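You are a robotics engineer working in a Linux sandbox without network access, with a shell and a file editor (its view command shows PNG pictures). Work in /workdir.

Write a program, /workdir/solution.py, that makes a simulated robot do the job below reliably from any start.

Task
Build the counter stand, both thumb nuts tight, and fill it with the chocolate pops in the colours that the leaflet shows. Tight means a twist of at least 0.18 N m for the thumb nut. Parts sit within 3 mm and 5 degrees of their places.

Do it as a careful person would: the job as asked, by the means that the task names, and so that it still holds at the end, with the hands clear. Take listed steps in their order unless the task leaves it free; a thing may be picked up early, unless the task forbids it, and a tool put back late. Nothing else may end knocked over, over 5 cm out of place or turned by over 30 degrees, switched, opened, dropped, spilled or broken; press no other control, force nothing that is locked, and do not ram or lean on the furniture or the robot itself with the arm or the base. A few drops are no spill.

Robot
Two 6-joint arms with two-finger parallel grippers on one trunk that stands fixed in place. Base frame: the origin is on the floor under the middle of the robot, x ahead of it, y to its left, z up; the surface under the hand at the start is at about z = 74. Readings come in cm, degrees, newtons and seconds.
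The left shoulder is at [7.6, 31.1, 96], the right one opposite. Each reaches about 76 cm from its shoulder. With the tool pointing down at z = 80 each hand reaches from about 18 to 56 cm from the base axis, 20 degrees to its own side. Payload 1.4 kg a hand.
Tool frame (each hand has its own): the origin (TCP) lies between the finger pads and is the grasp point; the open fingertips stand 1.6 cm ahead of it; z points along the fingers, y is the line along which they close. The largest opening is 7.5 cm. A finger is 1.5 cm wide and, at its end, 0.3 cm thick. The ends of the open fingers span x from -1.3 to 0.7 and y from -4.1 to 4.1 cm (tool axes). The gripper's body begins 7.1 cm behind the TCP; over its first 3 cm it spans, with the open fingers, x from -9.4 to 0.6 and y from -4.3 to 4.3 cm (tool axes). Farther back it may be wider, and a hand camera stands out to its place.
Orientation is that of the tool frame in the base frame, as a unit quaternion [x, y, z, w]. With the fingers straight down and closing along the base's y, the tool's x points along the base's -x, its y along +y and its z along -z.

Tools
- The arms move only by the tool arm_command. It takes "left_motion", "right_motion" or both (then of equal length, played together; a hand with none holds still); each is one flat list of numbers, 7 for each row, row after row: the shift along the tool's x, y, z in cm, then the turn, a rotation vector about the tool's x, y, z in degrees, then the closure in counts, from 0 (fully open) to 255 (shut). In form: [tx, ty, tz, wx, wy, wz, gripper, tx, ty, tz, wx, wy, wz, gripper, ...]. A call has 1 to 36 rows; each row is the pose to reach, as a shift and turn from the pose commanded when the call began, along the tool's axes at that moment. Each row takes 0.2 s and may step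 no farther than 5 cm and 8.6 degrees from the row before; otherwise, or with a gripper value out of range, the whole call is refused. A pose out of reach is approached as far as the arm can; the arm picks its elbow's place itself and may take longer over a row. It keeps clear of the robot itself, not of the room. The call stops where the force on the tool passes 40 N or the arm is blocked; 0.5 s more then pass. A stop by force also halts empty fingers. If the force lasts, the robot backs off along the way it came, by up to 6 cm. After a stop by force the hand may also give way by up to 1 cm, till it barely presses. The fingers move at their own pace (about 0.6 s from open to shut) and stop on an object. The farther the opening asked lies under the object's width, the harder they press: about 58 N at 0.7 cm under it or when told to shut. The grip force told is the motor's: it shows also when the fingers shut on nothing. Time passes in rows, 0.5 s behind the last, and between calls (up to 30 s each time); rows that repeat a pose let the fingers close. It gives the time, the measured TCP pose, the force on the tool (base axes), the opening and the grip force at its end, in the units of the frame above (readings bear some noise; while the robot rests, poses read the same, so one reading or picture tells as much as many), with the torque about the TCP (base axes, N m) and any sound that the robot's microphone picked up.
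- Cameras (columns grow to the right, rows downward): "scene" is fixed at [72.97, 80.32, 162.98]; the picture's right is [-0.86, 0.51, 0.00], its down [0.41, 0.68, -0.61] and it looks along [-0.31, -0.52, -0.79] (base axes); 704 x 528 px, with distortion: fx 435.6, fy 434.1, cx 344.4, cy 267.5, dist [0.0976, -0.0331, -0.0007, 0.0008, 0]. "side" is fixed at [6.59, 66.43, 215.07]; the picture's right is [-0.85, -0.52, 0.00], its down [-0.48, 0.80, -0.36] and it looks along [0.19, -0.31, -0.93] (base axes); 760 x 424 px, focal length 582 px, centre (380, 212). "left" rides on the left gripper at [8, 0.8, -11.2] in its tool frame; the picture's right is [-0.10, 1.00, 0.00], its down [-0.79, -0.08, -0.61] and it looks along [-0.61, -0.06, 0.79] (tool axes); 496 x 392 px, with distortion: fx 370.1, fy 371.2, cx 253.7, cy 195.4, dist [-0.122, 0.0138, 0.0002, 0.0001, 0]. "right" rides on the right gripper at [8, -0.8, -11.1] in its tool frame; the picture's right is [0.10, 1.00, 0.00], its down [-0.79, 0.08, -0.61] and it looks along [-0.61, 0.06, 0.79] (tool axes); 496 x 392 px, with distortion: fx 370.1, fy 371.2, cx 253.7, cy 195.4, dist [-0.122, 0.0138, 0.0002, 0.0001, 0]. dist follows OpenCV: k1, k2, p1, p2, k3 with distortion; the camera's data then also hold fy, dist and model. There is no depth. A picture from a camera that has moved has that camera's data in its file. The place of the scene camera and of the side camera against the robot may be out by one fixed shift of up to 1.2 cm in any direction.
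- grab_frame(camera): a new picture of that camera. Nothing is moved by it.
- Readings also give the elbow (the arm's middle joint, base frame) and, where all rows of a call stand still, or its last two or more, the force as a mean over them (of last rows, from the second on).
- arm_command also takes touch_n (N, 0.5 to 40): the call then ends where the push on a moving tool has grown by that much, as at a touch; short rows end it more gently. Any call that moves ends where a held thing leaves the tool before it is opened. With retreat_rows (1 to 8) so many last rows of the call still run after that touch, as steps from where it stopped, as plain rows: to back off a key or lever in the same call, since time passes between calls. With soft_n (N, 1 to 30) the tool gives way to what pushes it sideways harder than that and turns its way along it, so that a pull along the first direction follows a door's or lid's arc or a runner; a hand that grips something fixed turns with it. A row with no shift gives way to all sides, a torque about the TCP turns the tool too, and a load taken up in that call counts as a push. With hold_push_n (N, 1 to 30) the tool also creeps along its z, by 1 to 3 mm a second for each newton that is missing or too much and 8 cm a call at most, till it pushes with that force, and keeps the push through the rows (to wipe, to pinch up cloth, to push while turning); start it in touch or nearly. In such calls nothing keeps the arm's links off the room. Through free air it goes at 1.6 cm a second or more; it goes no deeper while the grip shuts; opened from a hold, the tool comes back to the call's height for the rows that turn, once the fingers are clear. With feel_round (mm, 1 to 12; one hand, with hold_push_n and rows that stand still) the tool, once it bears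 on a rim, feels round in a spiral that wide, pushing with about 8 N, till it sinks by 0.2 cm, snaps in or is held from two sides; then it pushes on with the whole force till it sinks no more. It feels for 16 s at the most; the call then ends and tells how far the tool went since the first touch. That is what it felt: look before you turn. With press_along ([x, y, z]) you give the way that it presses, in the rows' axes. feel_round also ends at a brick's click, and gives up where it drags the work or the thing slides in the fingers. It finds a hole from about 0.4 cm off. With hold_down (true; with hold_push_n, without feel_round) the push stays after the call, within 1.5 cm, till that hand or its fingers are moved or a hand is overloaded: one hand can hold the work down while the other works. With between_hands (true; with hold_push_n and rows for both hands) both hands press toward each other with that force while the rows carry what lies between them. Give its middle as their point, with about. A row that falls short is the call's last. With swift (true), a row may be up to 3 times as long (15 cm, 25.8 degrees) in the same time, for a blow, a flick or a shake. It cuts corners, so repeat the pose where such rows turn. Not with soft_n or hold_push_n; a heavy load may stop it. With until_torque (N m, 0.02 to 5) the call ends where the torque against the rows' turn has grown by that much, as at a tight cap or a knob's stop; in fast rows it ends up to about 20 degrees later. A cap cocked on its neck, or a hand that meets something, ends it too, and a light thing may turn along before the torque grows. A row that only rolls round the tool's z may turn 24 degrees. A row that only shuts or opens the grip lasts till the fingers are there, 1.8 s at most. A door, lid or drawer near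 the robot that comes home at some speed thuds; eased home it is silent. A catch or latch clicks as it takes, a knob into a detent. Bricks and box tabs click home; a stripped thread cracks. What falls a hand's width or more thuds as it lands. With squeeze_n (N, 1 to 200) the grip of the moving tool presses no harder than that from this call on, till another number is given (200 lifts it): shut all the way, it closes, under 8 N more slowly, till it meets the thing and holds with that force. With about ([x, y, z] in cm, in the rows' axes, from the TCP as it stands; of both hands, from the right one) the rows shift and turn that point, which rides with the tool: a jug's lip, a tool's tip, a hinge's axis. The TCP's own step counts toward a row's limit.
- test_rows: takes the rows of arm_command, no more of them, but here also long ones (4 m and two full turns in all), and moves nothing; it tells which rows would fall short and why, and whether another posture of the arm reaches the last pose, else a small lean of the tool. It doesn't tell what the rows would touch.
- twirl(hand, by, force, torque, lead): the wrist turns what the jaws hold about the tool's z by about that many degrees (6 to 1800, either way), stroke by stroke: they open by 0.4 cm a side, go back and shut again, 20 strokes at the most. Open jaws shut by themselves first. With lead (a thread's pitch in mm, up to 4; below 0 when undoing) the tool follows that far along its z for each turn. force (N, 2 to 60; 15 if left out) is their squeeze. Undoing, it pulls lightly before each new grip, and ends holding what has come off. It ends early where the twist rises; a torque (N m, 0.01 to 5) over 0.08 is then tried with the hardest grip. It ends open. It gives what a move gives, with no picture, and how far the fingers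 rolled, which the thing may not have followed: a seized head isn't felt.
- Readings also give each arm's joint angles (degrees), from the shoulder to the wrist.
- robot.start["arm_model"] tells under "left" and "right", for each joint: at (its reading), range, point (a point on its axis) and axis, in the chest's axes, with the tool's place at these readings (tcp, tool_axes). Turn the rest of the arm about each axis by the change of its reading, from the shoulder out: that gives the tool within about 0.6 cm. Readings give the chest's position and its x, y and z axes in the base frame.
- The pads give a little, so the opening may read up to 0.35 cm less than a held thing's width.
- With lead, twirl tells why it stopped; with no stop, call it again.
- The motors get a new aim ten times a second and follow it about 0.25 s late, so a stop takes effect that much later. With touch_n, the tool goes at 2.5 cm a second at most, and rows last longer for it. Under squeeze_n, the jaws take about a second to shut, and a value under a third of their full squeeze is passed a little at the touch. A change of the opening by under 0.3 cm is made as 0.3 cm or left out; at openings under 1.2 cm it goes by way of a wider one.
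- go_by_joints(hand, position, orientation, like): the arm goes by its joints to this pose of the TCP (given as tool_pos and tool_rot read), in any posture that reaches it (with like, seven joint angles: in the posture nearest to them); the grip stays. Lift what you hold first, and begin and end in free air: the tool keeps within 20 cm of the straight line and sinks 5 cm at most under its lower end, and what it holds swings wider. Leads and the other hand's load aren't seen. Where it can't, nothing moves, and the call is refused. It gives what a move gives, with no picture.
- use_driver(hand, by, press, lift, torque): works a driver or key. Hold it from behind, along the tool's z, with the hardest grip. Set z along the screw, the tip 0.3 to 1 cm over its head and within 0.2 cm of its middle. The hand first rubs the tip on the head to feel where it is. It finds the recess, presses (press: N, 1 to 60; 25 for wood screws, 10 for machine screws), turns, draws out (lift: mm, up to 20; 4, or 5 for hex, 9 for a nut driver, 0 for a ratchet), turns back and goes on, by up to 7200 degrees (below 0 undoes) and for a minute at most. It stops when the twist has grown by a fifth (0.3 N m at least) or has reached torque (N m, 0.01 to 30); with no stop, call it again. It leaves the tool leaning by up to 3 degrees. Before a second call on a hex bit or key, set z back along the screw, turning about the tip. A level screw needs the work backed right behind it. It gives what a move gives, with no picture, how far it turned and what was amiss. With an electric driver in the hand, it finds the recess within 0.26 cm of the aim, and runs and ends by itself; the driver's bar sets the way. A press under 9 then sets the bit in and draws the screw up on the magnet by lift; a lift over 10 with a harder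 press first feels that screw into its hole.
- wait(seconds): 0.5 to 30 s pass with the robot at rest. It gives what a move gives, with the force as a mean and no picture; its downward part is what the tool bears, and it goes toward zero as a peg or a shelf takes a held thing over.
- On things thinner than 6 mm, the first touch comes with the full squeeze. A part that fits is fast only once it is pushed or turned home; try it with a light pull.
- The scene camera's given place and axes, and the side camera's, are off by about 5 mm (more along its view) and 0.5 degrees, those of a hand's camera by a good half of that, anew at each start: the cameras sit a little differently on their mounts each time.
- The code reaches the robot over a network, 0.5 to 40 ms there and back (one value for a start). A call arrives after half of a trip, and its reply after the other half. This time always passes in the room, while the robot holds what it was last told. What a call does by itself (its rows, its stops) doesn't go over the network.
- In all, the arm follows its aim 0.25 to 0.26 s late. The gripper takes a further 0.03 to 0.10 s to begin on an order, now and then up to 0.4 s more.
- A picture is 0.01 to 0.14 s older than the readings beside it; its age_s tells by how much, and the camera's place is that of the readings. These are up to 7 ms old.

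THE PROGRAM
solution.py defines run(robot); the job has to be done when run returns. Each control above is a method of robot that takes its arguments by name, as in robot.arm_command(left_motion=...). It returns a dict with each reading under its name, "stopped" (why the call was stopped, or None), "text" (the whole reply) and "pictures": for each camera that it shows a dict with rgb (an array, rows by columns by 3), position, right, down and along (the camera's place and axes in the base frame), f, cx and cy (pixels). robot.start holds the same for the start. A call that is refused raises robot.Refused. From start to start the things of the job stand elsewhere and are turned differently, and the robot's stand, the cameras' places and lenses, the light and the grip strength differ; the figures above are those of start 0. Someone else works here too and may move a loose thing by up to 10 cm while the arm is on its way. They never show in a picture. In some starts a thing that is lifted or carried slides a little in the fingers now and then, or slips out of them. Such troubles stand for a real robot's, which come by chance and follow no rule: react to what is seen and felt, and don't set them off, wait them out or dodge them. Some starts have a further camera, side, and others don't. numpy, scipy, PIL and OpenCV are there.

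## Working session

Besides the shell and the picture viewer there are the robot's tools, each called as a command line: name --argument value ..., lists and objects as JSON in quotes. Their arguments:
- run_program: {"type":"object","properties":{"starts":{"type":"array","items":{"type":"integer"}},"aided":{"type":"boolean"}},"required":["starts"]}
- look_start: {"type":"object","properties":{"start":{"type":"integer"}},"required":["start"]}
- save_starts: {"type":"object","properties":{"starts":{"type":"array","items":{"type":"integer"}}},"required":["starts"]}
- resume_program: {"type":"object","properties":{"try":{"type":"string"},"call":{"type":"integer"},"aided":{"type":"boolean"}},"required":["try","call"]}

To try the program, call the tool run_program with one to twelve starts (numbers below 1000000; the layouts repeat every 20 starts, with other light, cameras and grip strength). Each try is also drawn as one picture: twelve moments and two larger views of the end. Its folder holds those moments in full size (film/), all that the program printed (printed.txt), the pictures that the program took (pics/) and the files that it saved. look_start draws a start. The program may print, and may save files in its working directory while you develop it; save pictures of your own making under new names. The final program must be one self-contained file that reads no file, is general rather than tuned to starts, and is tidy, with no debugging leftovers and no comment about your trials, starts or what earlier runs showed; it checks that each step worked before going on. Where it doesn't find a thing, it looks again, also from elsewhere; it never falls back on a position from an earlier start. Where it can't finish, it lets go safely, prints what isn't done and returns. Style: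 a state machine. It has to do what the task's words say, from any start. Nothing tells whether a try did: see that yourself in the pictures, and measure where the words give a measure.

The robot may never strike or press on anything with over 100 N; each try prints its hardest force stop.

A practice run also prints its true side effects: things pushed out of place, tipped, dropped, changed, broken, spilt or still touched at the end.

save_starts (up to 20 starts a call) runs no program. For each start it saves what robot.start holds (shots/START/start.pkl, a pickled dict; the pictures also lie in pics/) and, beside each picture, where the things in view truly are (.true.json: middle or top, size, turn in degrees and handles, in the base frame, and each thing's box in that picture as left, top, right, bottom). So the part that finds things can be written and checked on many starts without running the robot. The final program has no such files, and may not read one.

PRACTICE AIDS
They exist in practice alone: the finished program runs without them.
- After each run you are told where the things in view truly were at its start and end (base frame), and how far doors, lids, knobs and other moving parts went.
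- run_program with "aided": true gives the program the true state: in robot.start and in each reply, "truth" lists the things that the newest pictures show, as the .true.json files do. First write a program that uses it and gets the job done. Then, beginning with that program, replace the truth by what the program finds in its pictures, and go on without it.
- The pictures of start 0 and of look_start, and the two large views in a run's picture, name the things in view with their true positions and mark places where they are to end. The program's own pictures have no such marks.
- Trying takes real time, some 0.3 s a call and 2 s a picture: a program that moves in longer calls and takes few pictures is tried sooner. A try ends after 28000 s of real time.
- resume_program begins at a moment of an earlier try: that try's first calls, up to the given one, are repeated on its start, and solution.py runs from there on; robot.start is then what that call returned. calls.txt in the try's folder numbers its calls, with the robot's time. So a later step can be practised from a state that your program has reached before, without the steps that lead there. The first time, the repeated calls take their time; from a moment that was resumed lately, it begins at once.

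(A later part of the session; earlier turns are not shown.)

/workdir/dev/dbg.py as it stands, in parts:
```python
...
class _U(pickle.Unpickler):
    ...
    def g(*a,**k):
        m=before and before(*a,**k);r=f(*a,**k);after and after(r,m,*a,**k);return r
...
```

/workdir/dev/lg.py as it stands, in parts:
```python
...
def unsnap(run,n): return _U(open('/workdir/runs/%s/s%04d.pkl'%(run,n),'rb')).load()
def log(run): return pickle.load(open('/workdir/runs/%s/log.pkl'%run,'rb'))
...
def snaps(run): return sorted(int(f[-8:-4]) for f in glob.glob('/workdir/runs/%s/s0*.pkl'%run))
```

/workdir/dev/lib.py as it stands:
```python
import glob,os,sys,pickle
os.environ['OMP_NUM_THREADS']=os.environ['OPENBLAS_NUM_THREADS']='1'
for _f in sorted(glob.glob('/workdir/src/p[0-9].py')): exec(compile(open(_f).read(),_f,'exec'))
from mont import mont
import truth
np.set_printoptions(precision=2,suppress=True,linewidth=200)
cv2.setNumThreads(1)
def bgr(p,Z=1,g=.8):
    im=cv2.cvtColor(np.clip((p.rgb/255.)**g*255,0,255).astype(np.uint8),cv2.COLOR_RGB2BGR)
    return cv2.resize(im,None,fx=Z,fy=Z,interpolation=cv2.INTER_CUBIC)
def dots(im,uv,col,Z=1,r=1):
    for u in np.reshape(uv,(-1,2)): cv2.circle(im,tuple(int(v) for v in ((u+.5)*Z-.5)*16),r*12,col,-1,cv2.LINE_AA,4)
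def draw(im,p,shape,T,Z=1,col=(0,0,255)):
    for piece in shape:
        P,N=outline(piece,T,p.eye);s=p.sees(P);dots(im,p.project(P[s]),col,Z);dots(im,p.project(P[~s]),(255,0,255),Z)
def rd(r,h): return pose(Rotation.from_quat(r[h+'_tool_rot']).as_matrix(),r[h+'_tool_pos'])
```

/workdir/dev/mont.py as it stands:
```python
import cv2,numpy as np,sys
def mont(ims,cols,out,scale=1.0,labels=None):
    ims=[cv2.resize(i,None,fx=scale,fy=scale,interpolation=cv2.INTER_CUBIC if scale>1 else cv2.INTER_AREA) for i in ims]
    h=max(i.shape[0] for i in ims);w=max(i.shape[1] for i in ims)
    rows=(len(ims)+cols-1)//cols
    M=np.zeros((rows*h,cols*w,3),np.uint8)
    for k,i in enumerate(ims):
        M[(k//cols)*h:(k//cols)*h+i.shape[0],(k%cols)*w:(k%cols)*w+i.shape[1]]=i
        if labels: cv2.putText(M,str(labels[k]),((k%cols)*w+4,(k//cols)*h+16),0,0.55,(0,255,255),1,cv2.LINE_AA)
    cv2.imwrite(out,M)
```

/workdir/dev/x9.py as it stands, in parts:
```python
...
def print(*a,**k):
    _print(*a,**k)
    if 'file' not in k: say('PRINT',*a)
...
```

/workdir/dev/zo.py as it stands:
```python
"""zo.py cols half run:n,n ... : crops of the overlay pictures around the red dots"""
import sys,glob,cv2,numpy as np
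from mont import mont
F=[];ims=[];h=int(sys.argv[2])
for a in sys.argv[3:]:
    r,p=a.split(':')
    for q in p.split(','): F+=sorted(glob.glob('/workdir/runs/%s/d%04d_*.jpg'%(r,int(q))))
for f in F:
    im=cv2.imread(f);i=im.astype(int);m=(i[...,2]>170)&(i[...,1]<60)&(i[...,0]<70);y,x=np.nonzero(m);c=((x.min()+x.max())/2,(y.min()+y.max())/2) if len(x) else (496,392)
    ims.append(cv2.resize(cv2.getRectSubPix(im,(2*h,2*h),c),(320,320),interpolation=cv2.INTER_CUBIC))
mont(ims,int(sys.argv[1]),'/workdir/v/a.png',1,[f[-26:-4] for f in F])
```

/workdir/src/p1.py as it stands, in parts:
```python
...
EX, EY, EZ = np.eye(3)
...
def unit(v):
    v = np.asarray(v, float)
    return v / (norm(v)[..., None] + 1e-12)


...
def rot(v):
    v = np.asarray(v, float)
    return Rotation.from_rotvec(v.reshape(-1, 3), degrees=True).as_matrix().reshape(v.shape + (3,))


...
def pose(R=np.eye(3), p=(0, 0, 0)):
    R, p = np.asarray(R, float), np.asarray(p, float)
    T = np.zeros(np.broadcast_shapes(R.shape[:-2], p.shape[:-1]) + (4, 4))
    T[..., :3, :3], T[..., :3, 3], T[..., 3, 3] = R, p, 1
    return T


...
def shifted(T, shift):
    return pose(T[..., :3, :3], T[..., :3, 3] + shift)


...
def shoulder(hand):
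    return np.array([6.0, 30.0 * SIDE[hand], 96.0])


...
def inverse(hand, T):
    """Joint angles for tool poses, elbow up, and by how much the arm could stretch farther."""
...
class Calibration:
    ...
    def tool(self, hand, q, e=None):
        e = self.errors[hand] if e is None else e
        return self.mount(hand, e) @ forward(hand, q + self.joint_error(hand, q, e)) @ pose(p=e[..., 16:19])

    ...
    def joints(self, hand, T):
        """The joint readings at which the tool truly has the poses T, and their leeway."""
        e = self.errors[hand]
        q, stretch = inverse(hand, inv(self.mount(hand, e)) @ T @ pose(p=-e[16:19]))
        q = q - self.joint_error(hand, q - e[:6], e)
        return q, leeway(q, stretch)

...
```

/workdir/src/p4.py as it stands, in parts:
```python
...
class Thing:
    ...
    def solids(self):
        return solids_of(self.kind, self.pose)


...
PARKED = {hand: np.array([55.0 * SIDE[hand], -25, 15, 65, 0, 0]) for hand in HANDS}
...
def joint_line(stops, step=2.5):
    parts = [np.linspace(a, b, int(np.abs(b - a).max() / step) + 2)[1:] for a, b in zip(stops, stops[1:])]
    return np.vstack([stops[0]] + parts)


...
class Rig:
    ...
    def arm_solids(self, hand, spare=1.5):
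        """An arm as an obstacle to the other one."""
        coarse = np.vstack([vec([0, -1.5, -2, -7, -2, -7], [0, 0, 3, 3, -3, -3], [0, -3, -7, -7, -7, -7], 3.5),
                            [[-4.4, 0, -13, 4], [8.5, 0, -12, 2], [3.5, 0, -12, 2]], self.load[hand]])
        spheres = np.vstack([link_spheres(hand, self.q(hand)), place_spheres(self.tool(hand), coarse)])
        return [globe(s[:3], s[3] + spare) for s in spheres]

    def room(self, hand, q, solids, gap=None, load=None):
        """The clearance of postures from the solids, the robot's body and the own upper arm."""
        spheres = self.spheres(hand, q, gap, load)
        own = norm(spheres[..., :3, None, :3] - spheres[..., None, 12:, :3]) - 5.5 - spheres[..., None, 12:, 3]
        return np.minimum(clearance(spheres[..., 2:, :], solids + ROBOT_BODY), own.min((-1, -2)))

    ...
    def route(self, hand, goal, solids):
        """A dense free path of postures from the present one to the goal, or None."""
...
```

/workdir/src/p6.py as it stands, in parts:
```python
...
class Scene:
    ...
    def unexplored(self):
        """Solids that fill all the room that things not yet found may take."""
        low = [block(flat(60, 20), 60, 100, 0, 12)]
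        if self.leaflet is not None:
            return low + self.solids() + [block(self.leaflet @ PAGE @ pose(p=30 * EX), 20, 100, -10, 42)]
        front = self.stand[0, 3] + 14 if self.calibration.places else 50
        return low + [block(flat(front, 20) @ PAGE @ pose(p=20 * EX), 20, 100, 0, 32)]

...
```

```bash
cd /workdir; grep -v '   slide' runs/016_start101/dbg.txt | cut -c1-260 | head -130
```

```text
[336 564s]   gap left (4.1,) 4.11 0.00
[338 566s]   gap left (0, 50) 2.76 49.70
[339 567s]   turn [ 0.07  0.09  0.01  0.01 -0.   -0.01] F [2. 0. 1.] Mz 0.04 gap 2.76 49.80
[339 567s] [('base', [49.0, 12.2, 78.7], -87.0, 0), (' nut', [52.6, 24.9, 83.0], 75.0, 0)]
[340 568s]   turn [-0.02  0.11 -1.66  0.01  0.03  0.  ] F [-1.  1.  1.] Mz 0.14 gap 2.76 50.60
[340 568s] [('base', [49.0, 12.2, 78.7], -87.0, 0), (' nut', [52.7, 24.9, 83.0], 75.0, 0)]
[341 569s]   turn [ 0.06  0.18 -2.32 -0.    0.03 -0.01] F [0. 0. 0.] Mz 0.20 gap 2.76 49.90
[341 569s] [('base', [49.0, 12.2, 78.7], -87.0, 0), (' nut', [52.7, 24.9, 83.0], 73.0, 0)]
[342 570s]   turn [ 0.09  0.21 -2.15 -0.01  0.06  0.02] F [-0.  0.  1.] Mz 0.25 gap 2.76 49.90
[342 570s] [('base', [49.0, 12.2, 78.7], -87.0, 0), (' nut', [52.7, 24.9, 83.0], 71.0, 0)]
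[343 571s]   turn [ 0.19  0.1  -2.68 -0.01 -0.08  0.01] F [-3.  0. -1.] Mz 0.37 gap 2.76 50.40
[343 571s] [('base', [49.0, 12.2, 78.7], -87.0, 0), (' nut', [52.7, 24.9, 83.0], 70.0, 0)]
[344 572s]   turn [ 0.24  0.37 -2.58 -0.05  0.05 -0.05] F [ 4. -1.  2.] Mz 0.42 gap 2.76 49.90
[344 572s] [('base', [49.0, 12.2, 78.7], -87.0, 0), (' nut', [52.7, 24.9, 83.0], 68.0, 0)]
[345 573s]   turn [ 0.26  0.19 -3.29 -0.05  0.03 -0.  ] F [-0.  0.  1.] Mz 0.39 gap 2.76 50.00
[345 573s] [('base', [49.1, 12.2, 78.7], -87.0, 0), (' nut', [52.7, 24.9, 83.0], 67.0, 0)]
[346 574s]   turn [ 0.41  0.41 -3.36 -0.03  0.09 -0.  ] F [-1. -0.  2.] Mz 0.41 gap 2.76 50.00
[346 574s] [('base', [49.0, 12.2, 78.7], -88.0, 0), (' nut', [52.7, 24.8, 83.0], 65.0, 0)]
[347 574s]   turn [ 0.73  0.45 -3.37  0.    0.18 -0.  ] F [ 4. -0.  2.] Mz 0.65 gap 2.76 50.30
[347 574s] [('base', [48.8, 12.1, 78.7], -88.0, 0), (' nut', [52.6, 24.8, 83.0], 63.0, 0)]
[348 576s]   turn [ 0.8   0.45 -3.72 -0.08  0.14 -0.04] F [ 7. -2.  3.] Mz 0.60 gap 2.76 49.80
[348 576s] [('base', [48.8, 12.1, 78.7], -89.0, 0), (' nut', [52.7, 24.7, 83.0], 62.0, 0)]
[349 576s]   turn [ 1.44  0.4  -3.24  0.01  0.38  0.02] F [ 2. -0.  2.] Mz 0.49 gap 2.77 49.60
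[349 576s] [('base', [48.4, 12.0, 78.7], -90.0, 0), (' nut', [52.6, 24.5, 83.0], 60.0, 0)]
[350 578s]   turn [ 1.5   0.29 -4.02 -0.02  0.41  0.03] F [-1. -1.  1.] Mz 0.57 gap 2.77 50.00
[350 578s] [('base', [48.4, 12.0, 78.7], -90.0, 0), (' nut', [52.7, 24.5, 83.0], 58.0, 0)]
[351 578s]   turn [ 1.65  0.46 -4.01 -0.02  0.45 -0.01] F [ 4. -2.  2.] Mz 0.62 gap 2.77 49.90
[351 578s] [('base', [48.2, 12.0, 78.7], -91.0, 0), (' nut', [52.7, 24.4, 83.0], 57.0, 0)]
[352 579s]   gap left (4.1,) 4.07 0.00
[353 581s] STATE recover ('nut', 4.2, 12.5)
[354 582s]   gap left (0.4,) 0.35 0.20
[355 582s]   gap right (0.4,) 0.43 0.10
[358 586s]  cam left reach 22 390 460 [-0.13  0.24  3.51  0.48 -1.18 -0.05]
[358 586s] STATE survey ('nut', 4.2, 12.5)
[362 593s]  cam left reach 10 309 361 [-0.04  0.11 -0.06  0.09  0.05  0.05]
[365 597s]  cam left reach 9 17 21 [-0.1   0.02 -0.04  0.   -0.11  0.  ]
[368 600s]  cam left reach 9 0 0 [ 0. -0. -0.  0.  0.  0.]
[371 605s]  cam right reach 10 409 516 [-0.02  0.24  0.11  0.01 -0.12  0.02]
[374 610s]  cam right reach 9 18 19 [ 0.04  0.07 -0.01 -0.04  0.01 -0.02]
[377 613s]  cam left reach 9 82 85 [ 0.09 -0.04 -0.05  0.05  0.02 -0.01]
[380 617s]  cam left reach 9 382 406 [ 0.35 -0.08 -0.18 -0.16 -0.23  0.1 ]
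[383 621s]  cam left reach 9 0 0 [0. 0. 0. 0. 0. 0.]
[387 632s]  cam left reach 9 0 0 [0. 0. 0. 0. 0. 0.]
[390 636s]  cam left reach 8 125 130 [-0.07 -0.03 -0.01 -0.01 -0.06 -0.01]
[393 640s]  cam left reach 8 30 31 [-0.04  0.   -0.04 -0.   -0.04  0.  ]
[396 643s]  cam left reach 9 0 0 [ 0. -0. -0.  0.  0.  0.]
[399 648s]  cam right reach 9 221 261 [0.   0.07 0.19 0.04 0.02 0.06]
[402 652s]  cam right reach 9 0 0 [-0.  0.  0.  0.  0.  0.]
[405 657s]  cam right reach 9 0 0 [ 0. -0. -0.  0.  0.  0.]
[408 661s]  cam right reach 8 74 84 [ 0.05  0.07 -0.01 -0.06  0.07  0.06]
[411 664s]  cam right reach 9 137 138 [ 0.12  0.04  0.12 -0.05  0.02  0.03]
[414 668s]  cam left reach 9 0 0 [ 0.  0. -0.  0.  0.  0.]
[414 668s] STOCK [('ruby', [31.7, -27.8, 75.7], 0.83), ('ruby', [38.9, -12.9, 75.6], 0.78), ('milk', [31.4, 46.5, 75.8], 0.69), ('nut', [45.7, -9.1, 74.9], 0.88), ('white', [58.8, -8.5, 75.5], 0.73), ('milk', [58.5, 34.7, 75.5], 0.55), ('ruby', [60.9, -2.3, 75
[414 668s] STATE pick ('nut', 4.2, -12.5)
[414 668s] PLAN nut [45.69 -9.12 74.87] right 32.29  w 2.80 tilt 52 52
[415 684s]   gap right (np.float64(4.1),) 4.03 0.00
[418 690s]  refit nut [ 0.08  0.31 -0.01 -0.04 -0.04  0.03] 0.68
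[420 694s]   gap right (0, 25) 2.79 23.90
[423 696s]  refit nut [ 0.11  1.33 -0.04  0.07 -0.08 -0.04] 0.85
[423 696s]  MEAS [ -2.78 -21.73   2.97] 3.0 TRUE (array([ -2.72, -21.55,   2.9 ]), 2, 124.0)
[423 696s] STATE put ('nut', 4.2, -12.5)
[427 705s]  cam left reach 8 410 468 [-0.09 -0.2   0.23 -0.13  0.11 -0.1 ]
[428 705s]  cam right reach 8 131 222 [0.2  0.07 0.18 0.02 0.13 0.06]
[428 705s]  refit nut [-0.08 -0.24 -0.1   0.07  0.13  0.07] 0.63
[428 705s]  MEAS [  3.98 -12.49  13.08] 0.3 TRUE (array([  3.92, -12.43,  13.  ]), 2, 153.0)
[436 713s] LOWER nut 1.25 mouth 1.20 [-0.47  0.71 -0.09 -0.2  -0.08 -1.25] [  4.41 -12.4   10.26] 0.9 TRUE (array([  4.31, -12.23,  10.2 ]), 2, 153.0)
[438 734s] FEEL 1.66 ['the right tool went since the first touch: [-0.14, -0.06, -0.3]'] [  5.43 -11.3    8.81] 14.7 TRUE (array([  5.5 , -11.31,   9.1 ]), 3, 162.0)
[440 736s]   gap right (np.float64(3.5999999999999996),) 3.54 0.00
[443 739s]  cam left reach 18 370 424 [-0.06 -0.16  0.2  -0.12  0.08 -0.07]
[444 739s]  cam right reach 9 75 249 [-0.27  0.26 -0.19  0.26  0.15  0.08]
[444 739s]  refit nut [ 1.53 -1.36  0.09  0.22  0.79 -0.21] 0.11
[444 739s] SEEN nut [ 0.2   0.8  -0.21] tilt 2.0 0.11 False TRUE (array([  5.6, -11.4,   9. ]), 0, 170.0)
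[447 744s]  cam left reach 9 169 191 [ 0.22  0.13  0.06  0.22 -0.1  -0.  ]
[447 744s]  refit nut [-7.47 -2.39  0.15  0.74  0.49  0.1 ] 0.05
[447 744s] SEEN nut [0.73 0.5  0.1 ] tilt 7.8 0.05 False TRUE (array([  5.6, -11.4,   9. ]), 0, 170.0)
[448 749s] PRINT put: no place to look from
[448 749s] STATE recover ('nut', 4.2, -12.5)
[449 750s]   gap left (0.4,) 0.35 0.00
[450 751s]   gap right (0.4,) 0.48 0.00
[453 756s]  cam left reach 22 346 410 [ 0.06 -0.05  0.    0.2  -0.05  0.06]
[456 759s]  cam left reach 9 95 110 [-0.04  0.02  0.13  0.04 -0.02  0.01]
[456 759s]  refit nut [ 0.24  0.07  0.02 -0.18  0.31 -0.31] 0.07
[456 759s] SEEN nut [-0.19  0.3  -0.31] tilt 0.3 0.07 False TRUE (array([  5.6, -11.4,   9. ]), 0, 170.0)
[459 764s]  cam left reach 9 128 170 [-0.11  0.08 -0.13 -0.18 -0.03  0.17]
[459 764s]  refit nut [ 2.44 -0.06 -0.16  0.42 -0.64 -1.55] 0.04
[459 764s] SEEN nut [ 0.43 -0.63 -1.55] tilt 2.4 0.04 False TRUE (array([  5.6, -11.4,   9. ]), 0, 170.0)
[460 769s] PRINT recover: no place to look from
[460 769s] STATE recover ('nut', 4.2, -12.5)
[461 771s]   gap left (0.4,) 0.35 0.00
[462 771s]   gap right (0.4,) 0.48 0.10
[465 776s]  cam left reach 22 358 427 [-0.03 -0.1  -0.09  0.12  0.06  0.09]
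[468 780s]  cam left reach 9 225 283 [ 0.21  0.07 -0.13 -0.05 -0.27 -0.03]
[468 780s]  refit nut [ 1.25 -2.5   0.11  0.35 -0.33  0.08] 0.07
[468 780s] SEEN nut [ 0.35 -0.32  0.08] tilt 2.8 0.07 False TRUE (array([  5.6, -11.4,   9. ]), 0, 170.0)
[471 785s]  cam left reach 8 78 100 [-0.06  0.01  0.32  0.09  0.07 -0.02]
[471 785s]  refit nut [ 4.2  -0.6  -0.04  0.71 -0.65 -1.47] 0.08
[471 785s] SEEN nut [ 0.72 -0.64 -1.47] tilt 4.2 0.08 False TRUE (array([  5.6, -11.4,   9. ]), 0, 170.0)
[474 791s]  cam left reach 8 133 168 [ 0.18  0.17 -0.43  0.03 -0.04  0.09]
[474 791s]  refit nut [-0.21 -2.82 -0.27 -0.26  0.29 -0.01] 0.03
[474 791s] SEEN nut [-0.27  0.28 -0.01] tilt 2.8 0.03 False TRUE (array([  5.6, -11.4,   9. ]), 0, 170.0)
[475 796s] PRINT recover: no place to look from
[475 796s] STATE recover ('nut', 4.2, -12.5)
[476 798s]   gap left (0.4,) 0.35 0.00
[477 799s]   gap right (0.4,) 0.48 0.10
[480 803s]  cam left reach 22 348 413 [ 0.01 -0.04  0.14  0.16 -0.05  0.07]
[481 806s] PRINT recover: no place to look from
[481 806s] STATE recover ('nut', 4.2, -12.5)
[482 808s]   gap left (0.4,) 0.35 0.20
[483 809s]   gap right (0.4,) 0.48 0.00
[486 813s]  cam left reach 22 340 405 [-0.   -0.13 -0.13  0.11  0.05  0.06]
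[489 820s]  cam left reach 9 218 283 [ 0.12  0.33  0.09  0.08 -0.09  0.11]
[489 820s]  refit nut [ 0.4  -1.49  0.02 -0.12  0.12  0.25] 0.06
[489 820s] SEEN nut [-0.13  0.12  0.25] tilt 1.5 0.06 False TRUE (array([  5.6, -11.4,   9. ]), 0, 170.0)
[489 820s] PRINT recover: no place to look from
[489 820s] STATE recover ('nut', 4.2, -12.5)
[490 822s]   gap left (0.4,) 0.35 0.00
[491 822s]   gap right (0.4,) 0.48 0.10
[494 826s]  cam left reach 22 316 398 [ 0.2   0.17  0.17  0.14 -0.19 -0.01]
[497 832s]  cam left reach 10 124 142 [ 0.01  0.04 -0.05 -0.03 -0.01  0.02]
[497 832s]  refit nut [ 0.58  1.27  0.28  0.05  0.57 -0.06] 0.07
[497 832s] SEEN nut [ 0.03  0.58 -0.06] tilt 1.4 0.07 False TRUE (array([  5.6, -11.4,   9. ]), 0, 170.0)
[500 837s]  cam left reach 8 137 153 [0.04 0.07 0.09 0.07 0.16 0.06]
[500 837s]  refit nut [-2.85  0.85 -0.24 -0.04  0.77  0.22] 0.14
[500 837s] SEEN nut [-0.05  0.77  0.22] tilt 3.0 0.14 False TRUE (array([  5.6, -11.4,   9. ]), 0, 170.0)
[503 842s]  cam left reach 8 123 161 [ 0.14  0.04 -0.02  0.04  0.2  -0.01]
[503 842s]  refit nut [-1.17 -2.49 -0.84 -0.32  0.54  0.49] 0.07
[503 842s] SEEN nut [-0.33  0.53  0.49] tilt 2.8 0.07 False TRUE (array([  5.6, -11.4,   9. ]), 0, 170.0)
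[504 846s] PRINT recover: no place to look from
[504 846s] STATE recover ('nut', 4.2, -12.5)
[505 848s]   gap left (0.4,) 0.35 0.10
```

View /workdir/runs/016_start101/film.png

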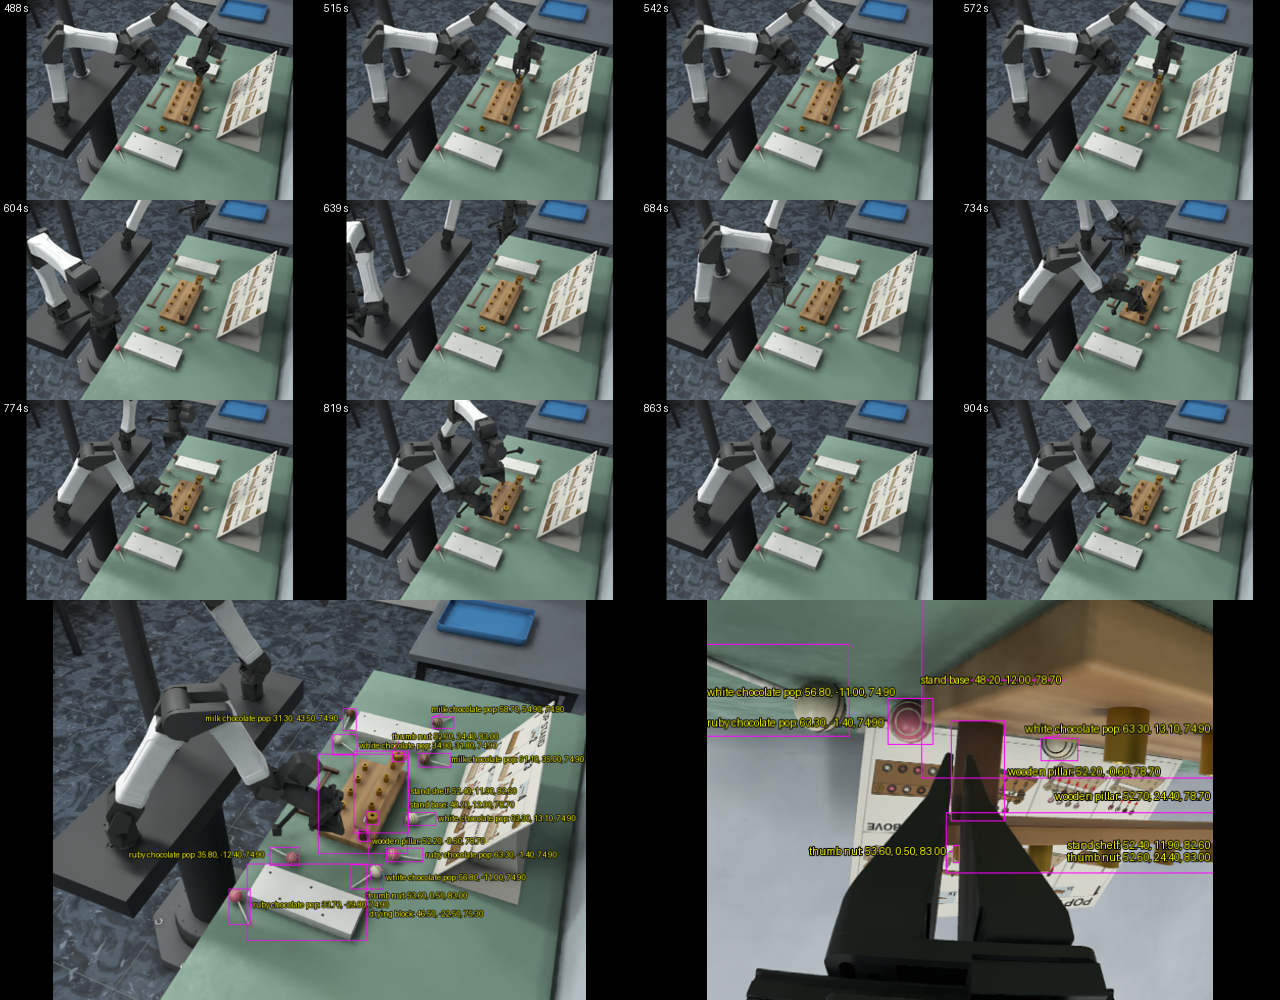

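```bash
cd /workdir/dev; grep -E '^\[(429|43[0-9]|44[01]) ' ../runs/016_start101/dbg.txt | cut -c1-150; cat > a5.py <<'E'
from lg import *
L=log('016_start101')
for n in (436,437,438):
    c=L[n-335];print(n,{k:(np.round(v,2).tolist()[-7:] if k.endswith('motion') else v) for k,v in c[1].items()});print([l for l in c[2]['text'].splitlines() if not l.startswith(('left','chest'))])
E
python a5.py; python zo.py 5 130 016_start101:428
```

```text
[429 706s]   slide right aim-now [-0.47  0.67  0.18 -0.18 -0.15 -0.3 ] at [51.99 -0.53 87.29] F [-0.  0.  0.]
[430 707s]   slide right aim-now [-0.46  0.66  0.14 -0.11 -0.16 -0.25] at [51.81 -0.61 86.29] F [-0.  1. -0.]
[431 708s]   slide right aim-now [-0.22  0.36  0.18 -0.08 -0.11 -0.04] at [51.78 -0.7  85.61] F [-1. -0. -1.]
[432 709s]   slide right aim-now [-0.12  0.24  0.21 -0.1  -0.09 -0.11] at [51.83 -0.71 85.43] F [-1.  0. -1.]
[433 710s]   slide right aim-now [-0.59  0.68  0.1  -0.26 -0.21 -0.18] at [51.98 -0.57 85.25] F [ 1.  0. -0.]
[434 711s]   slide right aim-now [-0.61  0.78 -0.09 -0.23 -0.37 -0.39] at [51.84 -0.48 85.21] F [-1. -1. -0.]
[435 712s]   slide right aim-now [-0.99  1.3  -0.1  -0.39 -0.4  -0.61] at [51.98 -0.56 85.18] F [-0.  0.  1.]
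[436 713s]   slide right aim-now [-1.28  1.72 -0.15 -0.52 -0.45 -0.86] at [52.01 -0.59 85.16] F [-1. -1.  1.]
[436 713s] LOWER nut 1.25 mouth 1.20 [-0.47  0.71 -0.09 -0.2  -0.08 -1.25] [  4.41 -12.4   10.26] 0.9 TRUE (array([  4.31, -12.23,  10.2 ]), 2, 153.0)
[437 714s]   slide right aim-now [-0.45  0.43 -0.08 -0.19 -0.22 -0.09] at [52.2  -0.38 85.25] F [-2. -1. -1.]
[438 734s] FEEL 1.66 ['the right tool went since the first touch: [-0.14, -0.06, -0.3]'] [  5.43 -11.3    8.81] 14.7 TRUE (array([  5.5 , -11.31,   9.
[439 735s]   slide right aim-now [-0.02  0.1   0.01 -0.04  0.07 -0.03] at [52.94  0.3  83.53] F [4. 1. 5.]
[440 736s]   gap right (np.float64(3.5999999999999996),) 3.54 0.00
[441 738s]   slide right aim-now [ 6.52 -8.75  0.57  2.52  2.4   4.6 ] at [47.4  -3.5  79.99] F [-0. -1.  0.]
436 {'right_motion': [0.29, -0.01, 0.07, 0.1, 0.41, -0.09, 255.0]}
['clock: 712.8', 'right_tool_pos: [52.0, -0.86, 84.92]', 'right_tool_rot: [-0.182, 0.873, 0.057, 0.449]', 'right_wrist_force: [-0.9, -0.9, 1.1]', 'right_moment: [0.01, 0.01, 0.04]', 'right_finger_gap: 2.79', 'right_gripper_force: 23.9', 'right_joint angles: [36.0, 36.2, 0.0, 102.6, -11.2, 103.6, 5.7]', 'right_elbow: [20.21, -19.69, 117.31]', "right joints allow a turn about the tool's z of: [110.0, -120.0]"]
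437 {'right_motion': [-1.09, 0.15, -0.02, -0.33, -2.08, 0.45, 255.0]}
['clock: 713.9', 'right_tool_pos: [52.19, -0.64, 85.01]', 'right_tool_rot: [-0.181, 0.871, 0.06, 0.453]', 'right_wrist_force: [-2.1, -1.1, -0.6]', 'right_moment: [0.0, 0.0, 0.01]', 'right_finger_gap: 2.79', 'right_gripper_force: 23.4', 'right_joint angles: [36.1, 36.4, 0.0, 102.6, -12.3, 103.6, 5.7]', 'right_elbow: [20.3, -19.58, 117.21]', "right joints allow a turn about the tool's z of: [110.0, -120.0]"]
438 {'right_motion': [0.0, 0.0, 0.0, 0.0, 0.0, 0.0, 255.0], 'hold_push_n': 6, 'feel_round': 4, 'press_along': [0.8045605925238223, 0.06394017119928831, 0.5904184172811018]}
['clock: 734.2', 'right_tool_pos: [52.95, 0.18, 83.19]', 'right_tool_rot: [-0.156, 0.818, 0.102, 0.544]', 'right_wrist_force: [3.4, 2.1, 4.1]', 'right_mean force: [-0.06, -0.2, 4.77]', 'right_moment: [-0.05, -0.05, 0.04]', 'right_finger_gap: 2.74', 'right_gripper_force: 25.2', 'right_joint angles: [36.3, 41.2, 0.0, 112.2, -39.9, 103.6, 5.7]', 'right_elbow: [21.59, -18.49, 115.9]', "right joints allow a turn about the tool's z of: [110.0, -120.0]", 'the right tool went since the first touch: [-0.14, -0.06, -0.3]']
```

```bash
cd /workdir/dev; cat > a6.py <<'E'
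from lg import *
def seq(run,h):
    L=log(run);C=rd(L[0][2],h);out=[];q0=inverse(h,C)[0]
    for n,(name,k,r) in enumerate(L):
        if name=='arm_command' and h+'_motion' in k:
            R=np.array(k[h+'_motion']).reshape(-1,7);P=C@pose(rot(R[:,3:6]),R[:,:3]);cs=inverse(h,np.concatenate([C[None],P]))[0];C=P[-1]
            if r['stopped']: C=rd(r,h)
            q=inverse(h,rd(r,h))[0];out.append((n,cs[-1],q,q-q0,cs[-1]-cs[0],len(R)));q0=q
    return out
if __name__=='__main__':
  S=seq('013_start100','left')
  for n,c,q,dq,dc,m in S:
    if 166<n<202: print(n,m,'dc',dc,'dq',dq,'lag',c-q)
  import matplotlib
E
python a6.py 2>&1 | cut -c1-170
```

```text
167 2 dc [-0.03  0.32  0.06 -0.19  0.12 -0.05] dq [-0.22  0.11  0.38 -0.43  0.44 -0.09] lag [ 0.08  0.49 -0.42  0.1  -0.02 -0.08]
168 2 dc [ 0.09  0.36  0.02 -0.22 -0.14 -0.01] dq [ 0.14  0.26 -0.07 -0.08 -0.16 -0.05] lag [ 0.03  0.59 -0.33 -0.05  0.   -0.04]
169 2 dc [ 0.01  0.27  0.16 -0.35 -0.05  0.03] dq [-0.04  0.29  0.18 -0.58  0.04 -0.03] lag [ 0.07  0.58 -0.35  0.18 -0.09  0.02]
170 2 dc [ 0.03  0.25  0.3  -0.4  -0.07  0.04] dq [ 0.09  0.54 -0.06  0.11 -0.04  0.06] lag [ 0.01  0.29  0.01 -0.33 -0.12  0.  ]
171 2 dc [-0.03  0.27  0.76 -1.23 -0.04 -0.  ] dq [-0.06  0.25  0.8  -1.35 -0.15 -0.08] lag [ 0.04  0.3  -0.04 -0.21 -0.01  0.08]
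172 3 dc [-0.    0.53  0.85 -1.41  0.05  0.04] dq [-0.03  0.33  1.   -1.52  0.17  0.02] lag [ 0.06  0.5  -0.18 -0.1  -0.13  0.1 ]
173 3 dc [ 0.    0.96  0.98 -1.84 -0.04  0.02] dq [-0.04  0.84  1.31 -2.16 -0.11  0.04] lag [ 0.11  0.61 -0.51  0.22 -0.06  0.09]
174 3 dc [ 0.02  1.07  0.8  -1.77  0.03 -0.01] dq [ 0.11  1.09  0.6  -1.57  0.06  0.01] lag [ 0.02  0.6  -0.32  0.02 -0.09  0.06]
175 3 dc [-0.06  1.03  0.91 -1.91 -0.   -0.03] dq [-0.06  0.86  0.95 -1.92  0.06 -0.05] lag [ 0.03  0.77 -0.35  0.02 -0.15  0.09]
176 3 dc [-0.03  1.11  0.76 -1.79 -0.03 -0.  ] dq [ 0.02  1.2   0.81 -1.9  -0.03  0.01] lag [-0.01  0.68 -0.4   0.14 -0.15  0.08]
177 2 dc [-0.04  0.66  0.45 -1.09 -0.01 -0.01] dq [-0.07  0.73  0.17 -0.74  0.14 -0.06] lag [ 0.02  0.61 -0.11 -0.21 -0.29  0.13]
178 2 dc [ 0.    0.26  0.37 -0.71 -0.09  0.03] dq [ 0.17  0.38  0.42 -0.93 -0.08  0.18] lag [-0.14  0.5  -0.15  0.01 -0.31 -0.02]
179 2 dc [-0.1   0.24  0.27 -0.5  -0.04 -0.08] dq [-0.17  0.1   0.02 -0.13 -0.08  0.04] lag [-0.07  0.64  0.1  -0.36 -0.28 -0.14]
180 2 dc [ 0.01  0.24  0.28 -0.5   0.   -0.1 ] dq [-0.01  0.16  0.17 -0.32  0.01 -0.01] lag [-0.05  0.72  0.21 -0.54 -0.28 -0.23]
181 2 dc [ 0.    0.24  0.28 -0.54  0.01 -0.1 ] dq [-0.03  0.13  0.34 -0.61  0.06 -0.1 ] lag [-0.02  0.83  0.16 -0.47 -0.33 -0.23]
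182 16 dc [  0.17  -9.42 -10.08  18.48   0.1    0.32] dq [ 0.23 -8.25 -9.67 18.03 -0.21  0.02] lag [-0.08 -0.33 -0.25 -0.02 -0.01  0.07]
186 3 dc [ 0.08  0.45  1.79 -2.47 -0.23  0.09] dq [-0.09  0.12  1.15 -1.64 -0.03  0.04] lag [ 0.09 -0.01  0.4  -0.85 -0.21  0.11]
187 2 dc [ 0.1   0.43  0.8  -1.15 -0.12  0.02] dq [ 0.05  0.12  0.87 -1.37 -0.08  0.05] lag [ 0.14  0.31  0.32 -0.63 -0.25  0.08]
188 2 dc [ 0.07  0.29  0.2  -0.19 -0.07 -0.01] dq [ 0.15  0.29  0.77 -0.74 -0.18 -0.16] lag [ 0.06  0.31 -0.24 -0.09 -0.14  0.24]
189 2 dc [-0.02  0.32  0.09 -0.29  0.04  0.09] dq [-0.04 -0.03  0.14 -0.32  0.04  0.08] lag [ 0.08  0.66 -0.3  -0.05 -0.13  0.25]
190 2 dc [ 0.    0.34  0.02 -0.12  0.02  0.04] dq [ 0.03  0.23  0.35 -0.48 -0.04  0.02] lag [ 0.05  0.76 -0.63  0.31 -0.07  0.27]
191 2 dc [-0.02  0.34  0.04 -0.2   0.04  0.03] dq [-0.01  0.69 -0.39  0.43  0.   -0.06] lag [ 0.04  0.4  -0.2  -0.32 -0.03  0.35]
192 2 dc [-0.01  0.12  0.51 -0.9   0.04  0.06] dq [-0.03  0.07  0.5  -1.14  0.08  0.54] lag [ 0.06  0.45 -0.19 -0.08 -0.07 -0.13]
193 2 dc [-0.01  0.22  0.51 -0.65 -0.   -0.27] dq [ 0.11  0.22  0.08  0.   -0.3  -0.12] lag [-0.06  0.45  0.24 -0.73  0.23 -0.28]
194 2 dc [-0.07  0.36  0.79 -1.25  0.18 -0.2 ] dq [-0.27  0.47  0.97 -1.54  0.45 -0.38] lag [ 0.15  0.34  0.06 -0.45 -0.04 -0.11]
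195 3 dc [ 0.08  0.66  0.98 -1.69 -0.08  0.01] dq [ 0.14  0.7   1.   -1.68 -0.03 -0.02] lag [ 0.09  0.3   0.04 -0.46 -0.09 -0.08]
196 3 dc [-0.02  0.92  1.1  -2.08 -0.06  0.01] dq [ 0.    0.84  0.99 -1.83  0.    0.  ] lag [ 0.07  0.38  0.15 -0.71 -0.14 -0.06]
197 3 dc [-0.02  0.98  1.02 -2.06 -0.05  0.01] dq [ 0.06  0.83  1.48 -2.49 -0.24  0.02] lag [-0.01  0.53 -0.32 -0.28  0.04 -0.08]
198 3 dc [-0.06  1.17  0.69 -1.81  0.09 -0.01] dq [-0.12  1.26  0.58 -1.68  0.13  0.01] lag [ 0.04  0.44 -0.21 -0.41  0.   -0.09]
199 3 dc [-0.    1.01  0.72 -1.79  0.02 -0.02] dq [ 0.07  1.    0.71 -1.71 -0.01 -0.05] lag [-0.03  0.45 -0.19 -0.49  0.03 -0.07]
200 2 dc [-0.05  0.51  0.37 -0.92  0.02  0.01] dq [-0.18  0.29  0.15 -0.44  0.07 -0.04] lag [ 0.1   0.67  0.03 -0.98 -0.02 -0.02]
201 2 dc [ 0.06  0.28  0.24 -0.57 -0.02  0.03] dq [ 0.17  0.1   0.14 -0.26 -0.1   0.17] lag [-0.    0.84  0.13 -1.28  0.07 -0.15]
Traceback (most recent call last):
  File "/workdir/dev/a6.py", line 14, in <module>
    import matplotlib
ModuleNotFoundError: No module named 'matplotlib'
```

```bash
cd /workdir/dev; cat > a7.py <<'E'
from lg import *
L=log('013_start100');h='left'
for n in list(range(166,186))+list(range(235,246)):
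    name,k,r=L[n]
    if h+'_tool_pos' in r:
        q=inverse(h,rd(r,h))[0];print(n,name[:4],list(k)[0][:5],np.array(r[h+'_tool_pos']),q,np.array(r[h+'_joint angles'])[[0,1,3,4,5,6]],r[h+'_elbow'],r['clock'])
    else: print(n,name,list(r)[:6])
E
python a7.py 2>&1 | cut -c1-190
```

```text
166 arm_ left_ [48.14  8.73 88.71] [-26.44  26.97   5.93  24.11  -2.     3.83] [26.5 27.  96.  24.  88.1 -3.8] [18.51, 23.8, 119.5] 262.9
167 arm_ left_ [48.07  8.7  88.47] [-26.65  27.09   6.31  23.68  -1.56   3.74] [26.6 27.2 96.2 23.8 88.4 -3.8] [18.6, 23.69, 119.51] 263.9
168 arm_ left_ [48.13  8.74 88.32] [-26.51  27.35   6.23  23.61  -1.72   3.69] [26.5 27.4 96.3 23.5 88.3 -3.7] [18.61, 23.71, 119.4] 264.8
169 arm_ left_ [48.2   8.68 88.08] [-26.55  27.64   6.42  23.02  -1.68   3.66] [26.5 27.7 96.4 23.  88.3 -3.7] [18.69, 23.59, 119.39] 265.7
170 arm_ left_ [48.15  8.78 87.67] [-26.46  28.18   6.36  23.14  -1.72   3.72] [26.5 28.2 96.4 23.1 88.3 -3.7] [18.98, 23.5, 119.3] 266.6
171 arm_ left_ [48.15  8.67 87.23] [-26.52  28.43   7.16  21.79  -1.87   3.64] [26.5 28.4 97.2 21.8 88.2 -3.6] [19.01, 23.51, 119.18] 267.5
172 arm_ left_ [48.15  8.7  86.65] [-26.55  28.76   8.16  20.27  -1.7    3.66] [26.5 28.8 98.1 20.3 88.2 -3.7] [19.17, 23.41, 119.09] 268.6
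173 arm_ left_ [48.08  8.66 85.6 ] [-26.6   29.6    9.47  18.11  -1.81   3.69] [26.6 29.6 99.5 18.1 88.3 -3.6] [19.41, 23.31, 119.0] 269.8
174 arm_ left_ [48.18  8.73 84.66] [-26.49  30.69  10.07  16.54  -1.76   3.71] [ 26.5  30.6 100.2  16.4  88.3  -3.7] [19.79, 23.1, 118.7] 270.9
175 arm_ left_ [48.17  8.69 83.77] [-26.55  31.55  11.02  14.62  -1.7    3.66] [ 26.5  31.5 101.   14.6  88.3  -3.7] [20.11, 22.88, 118.5] 272.0
176 arm_ left_ [48.16  8.7  82.69] [-26.54  32.75  11.82  12.72  -1.73   3.67] [ 26.5  32.8 101.7  12.8  88.3  -3.6] [20.61, 22.68, 118.19] 273.1
177 arm_ left_ [48.16  8.67 82.14] [-26.61  33.48  11.99  11.98  -1.6    3.6 ] [ 26.6  33.5 102.   11.9  88.3  -3.6] [20.79, 22.62, 118.0] 274.0
178 arm_ left_ [48.23  8.78 81.77] [-26.44  33.86  12.41  11.05  -1.67   3.78] [ 26.4  33.9 102.4  11.1  88.2  -3.8] [21.0, 22.6, 117.9] 275.0
179 arm_ left_ [48.17  8.63 81.7 ] [-26.61  33.96  12.43  10.92  -1.75   3.81] [ 26.6  34.  102.4  11.   88.3  -3.8] [21.0, 22.48, 117.9] 275.9
180 arm_ left_ [48.15  8.63 81.54] [-26.63  34.12  12.59  10.6   -1.74   3.8 ] [ 26.6  34.1 102.6  10.6  88.3  -3.7] [21.0, 22.48, 117.9] 276.8
181 arm_ left_ [48.14  8.62 81.36] [-26.65  34.25  12.93   9.99  -1.69   3.71] [ 26.7  34.3 102.9  10.   88.3  -3.7] [21.11, 22.4, 117.8] 277.8
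182 arm_ left_ [48.13  8.77 90.4 ] [-26.42  26.     3.26  28.02  -1.9    3.73] [26.4 26.  93.2 28.1 88.  -3.8] [18.2, 24.0, 119.7] 281.5
183 wait secon [48.14  8.77 90.4 ] [-26.42  26.02   3.23  28.03  -1.9    3.73] [26.4 26.  93.2 28.1 88.  -3.8] [18.2, 24.0, 119.7] 282.5
184 grab_frame ['stopped', 'text', 'taken', 'truth', 'pictures']
185 grab_frame ['stopped', 'text', 'taken', 'truth', 'pictures']
235 grab_frame ['stopped', 'text', 'taken', 'truth', 'pictures']
236 arm_ left_ [30.79 19.15 76.88] [-31.19  21.69  42.63  22.86  -0.98  60.82] [ 31.2  21.6 132.7  22.8  89.  -60.9] [16.0, 23.91, 120.5] 335.5
237 arm_ left_ [30.75 19.17 76.84] [-31.26  21.93  42.44  23.15  -0.9   60.91] [ 31.3  21.9 132.5  23.   89.2 -60.8] [16.1, 23.8, 120.49] 337.1
238 arm_ left_ [30.65 19.35 79.54] [-31.04  17.13  40.69  30.17  -0.89  60.89] [ 31.   17.1 130.7  30.2  89.  -61. ] [14.4, 24.98, 121.2] 339.0
239 wait secon [30.62 19.3  79.55] [-31.17  17.1   40.7   30.18  -0.89  60.92] [ 31.1  17.1 130.7  30.2  89.1 -61. ] [14.4, 24.98, 121.2] 340.0
240 grab_frame ['stopped', 'text', 'taken', 'truth', 'pictures']
241 arm_ left_ [48.32 21.28 87.45] [-16.81  38.45 -13.07  61.99  -1.18  74.22] [ 16.8  38.4  77.   62.   88.7 -74.3] [23.61, 24.69, 116.71] 343.9
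242 arm_ right [48.36 21.2  87.56] [-16.84  38.48 -13.4   62.25  -1.33  74.27] [ 16.8  38.4  76.8  62.1  88.7 -74.2] [23.61, 24.69, 116.71] 347.0
243 wait secon [48.37 21.21 87.56] [-16.82  38.5  -13.43  62.26  -1.33  74.28] [ 16.8  38.4  76.8  62.1  88.7 -74.2] [23.61, 24.69, 116.71] 348.0
244 grab_frame ['stopped', 'text', 'taken', 'truth', 'pictures']
245 grab_frame ['stopped', 'text', 'taken', 'truth', 'pictures']
```

```bash
cd /workdir/dev; cat > a8.py <<'E'
from lg import *
r='016_start101';j=unsnap(r,snaps(r)[-2]);g=j.rig;sc=j.scene;h='right';q=g.q(h);print(q,g.tool(h)[:3,3],g.calibration.joints(h,g.tool(h))[1])
print(g.room(h,q[None],sc.solids()),g.room(h,q[None],sc.unexplored()),g.room(h,PARKED[h][None],sc.unexplored()),g.room(h,PARKED[h][None],g.arm_solids('left')))
for S in (sc.solids(),sc.unexplored(),sc.unexplored()+g.arm_solids('left')): print(g.route(h,PARKED[h],S) is not None)
T=g.tool(h)
for up in (2,4,9,16):
    for back in (0,4,10):
        q2,m=g.calibration.joints(h,shifted(T,up*EZ+back*unit((shoulder(h)-T[:3,3])*[1,1,0])));print(up,back,m.round(1),g.room(h,joint_line([q,q2],1.8),sc.unexplored())[::2])
E
python a8.py 2>&1 | cut -c1-190
```

```text
[ 37.41  36.29  32.48 -32.75 -15.85   6.22] [47.05 -3.49 79.54] 52.51547127313808
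[1.95] [-6.75] [3.] [3.]
True
False
False
2 0 52.8 [-6.75 -7.52]
2 4 42.3 [-6.75 -7.48 -7.46 -6.86]
2 10 27.5 [-6.75 -7.14 -7.5  -7.78 -7.49 -7.24 -7.03 -6.86]
4 0 53.5 [-6.75 -7.26 -5.66]
4 4 43.0 [-6.75 -7.75 -6.71 -5.75 -4.86]
4 10 28.4 [-6.75 -7.54 -7.34 -6.69 -6.11 -5.62 -5.2  -4.86]
9 0 56.6 [-6.75 -7.26 -5.64 -4.   -2.35 -0.69]
9 4 46.4 [-6.75 -7.34 -5.87 -4.45 -3.07 -1.74 -0.47]
9 10 32.4 [-6.75 -7.57 -6.36 -5.23 -4.17 -3.2  -2.3  -1.49 -0.77 -0.14]
16 0 64.6 [-6.75 -7.29 -5.69 -4.05 -2.38 -0.68  1.04  2.78  3.    3.  ]
16 4 54.8 [-6.75 -7.12 -5.39 -3.65 -1.93 -0.22  1.47  3.    3.    3.  ]
16 10 41.9 [-6.75 -7.21 -5.6  -4.05 -2.54 -1.09  0.3   1.62  2.87  3.    3.    3.    3.  ]
```

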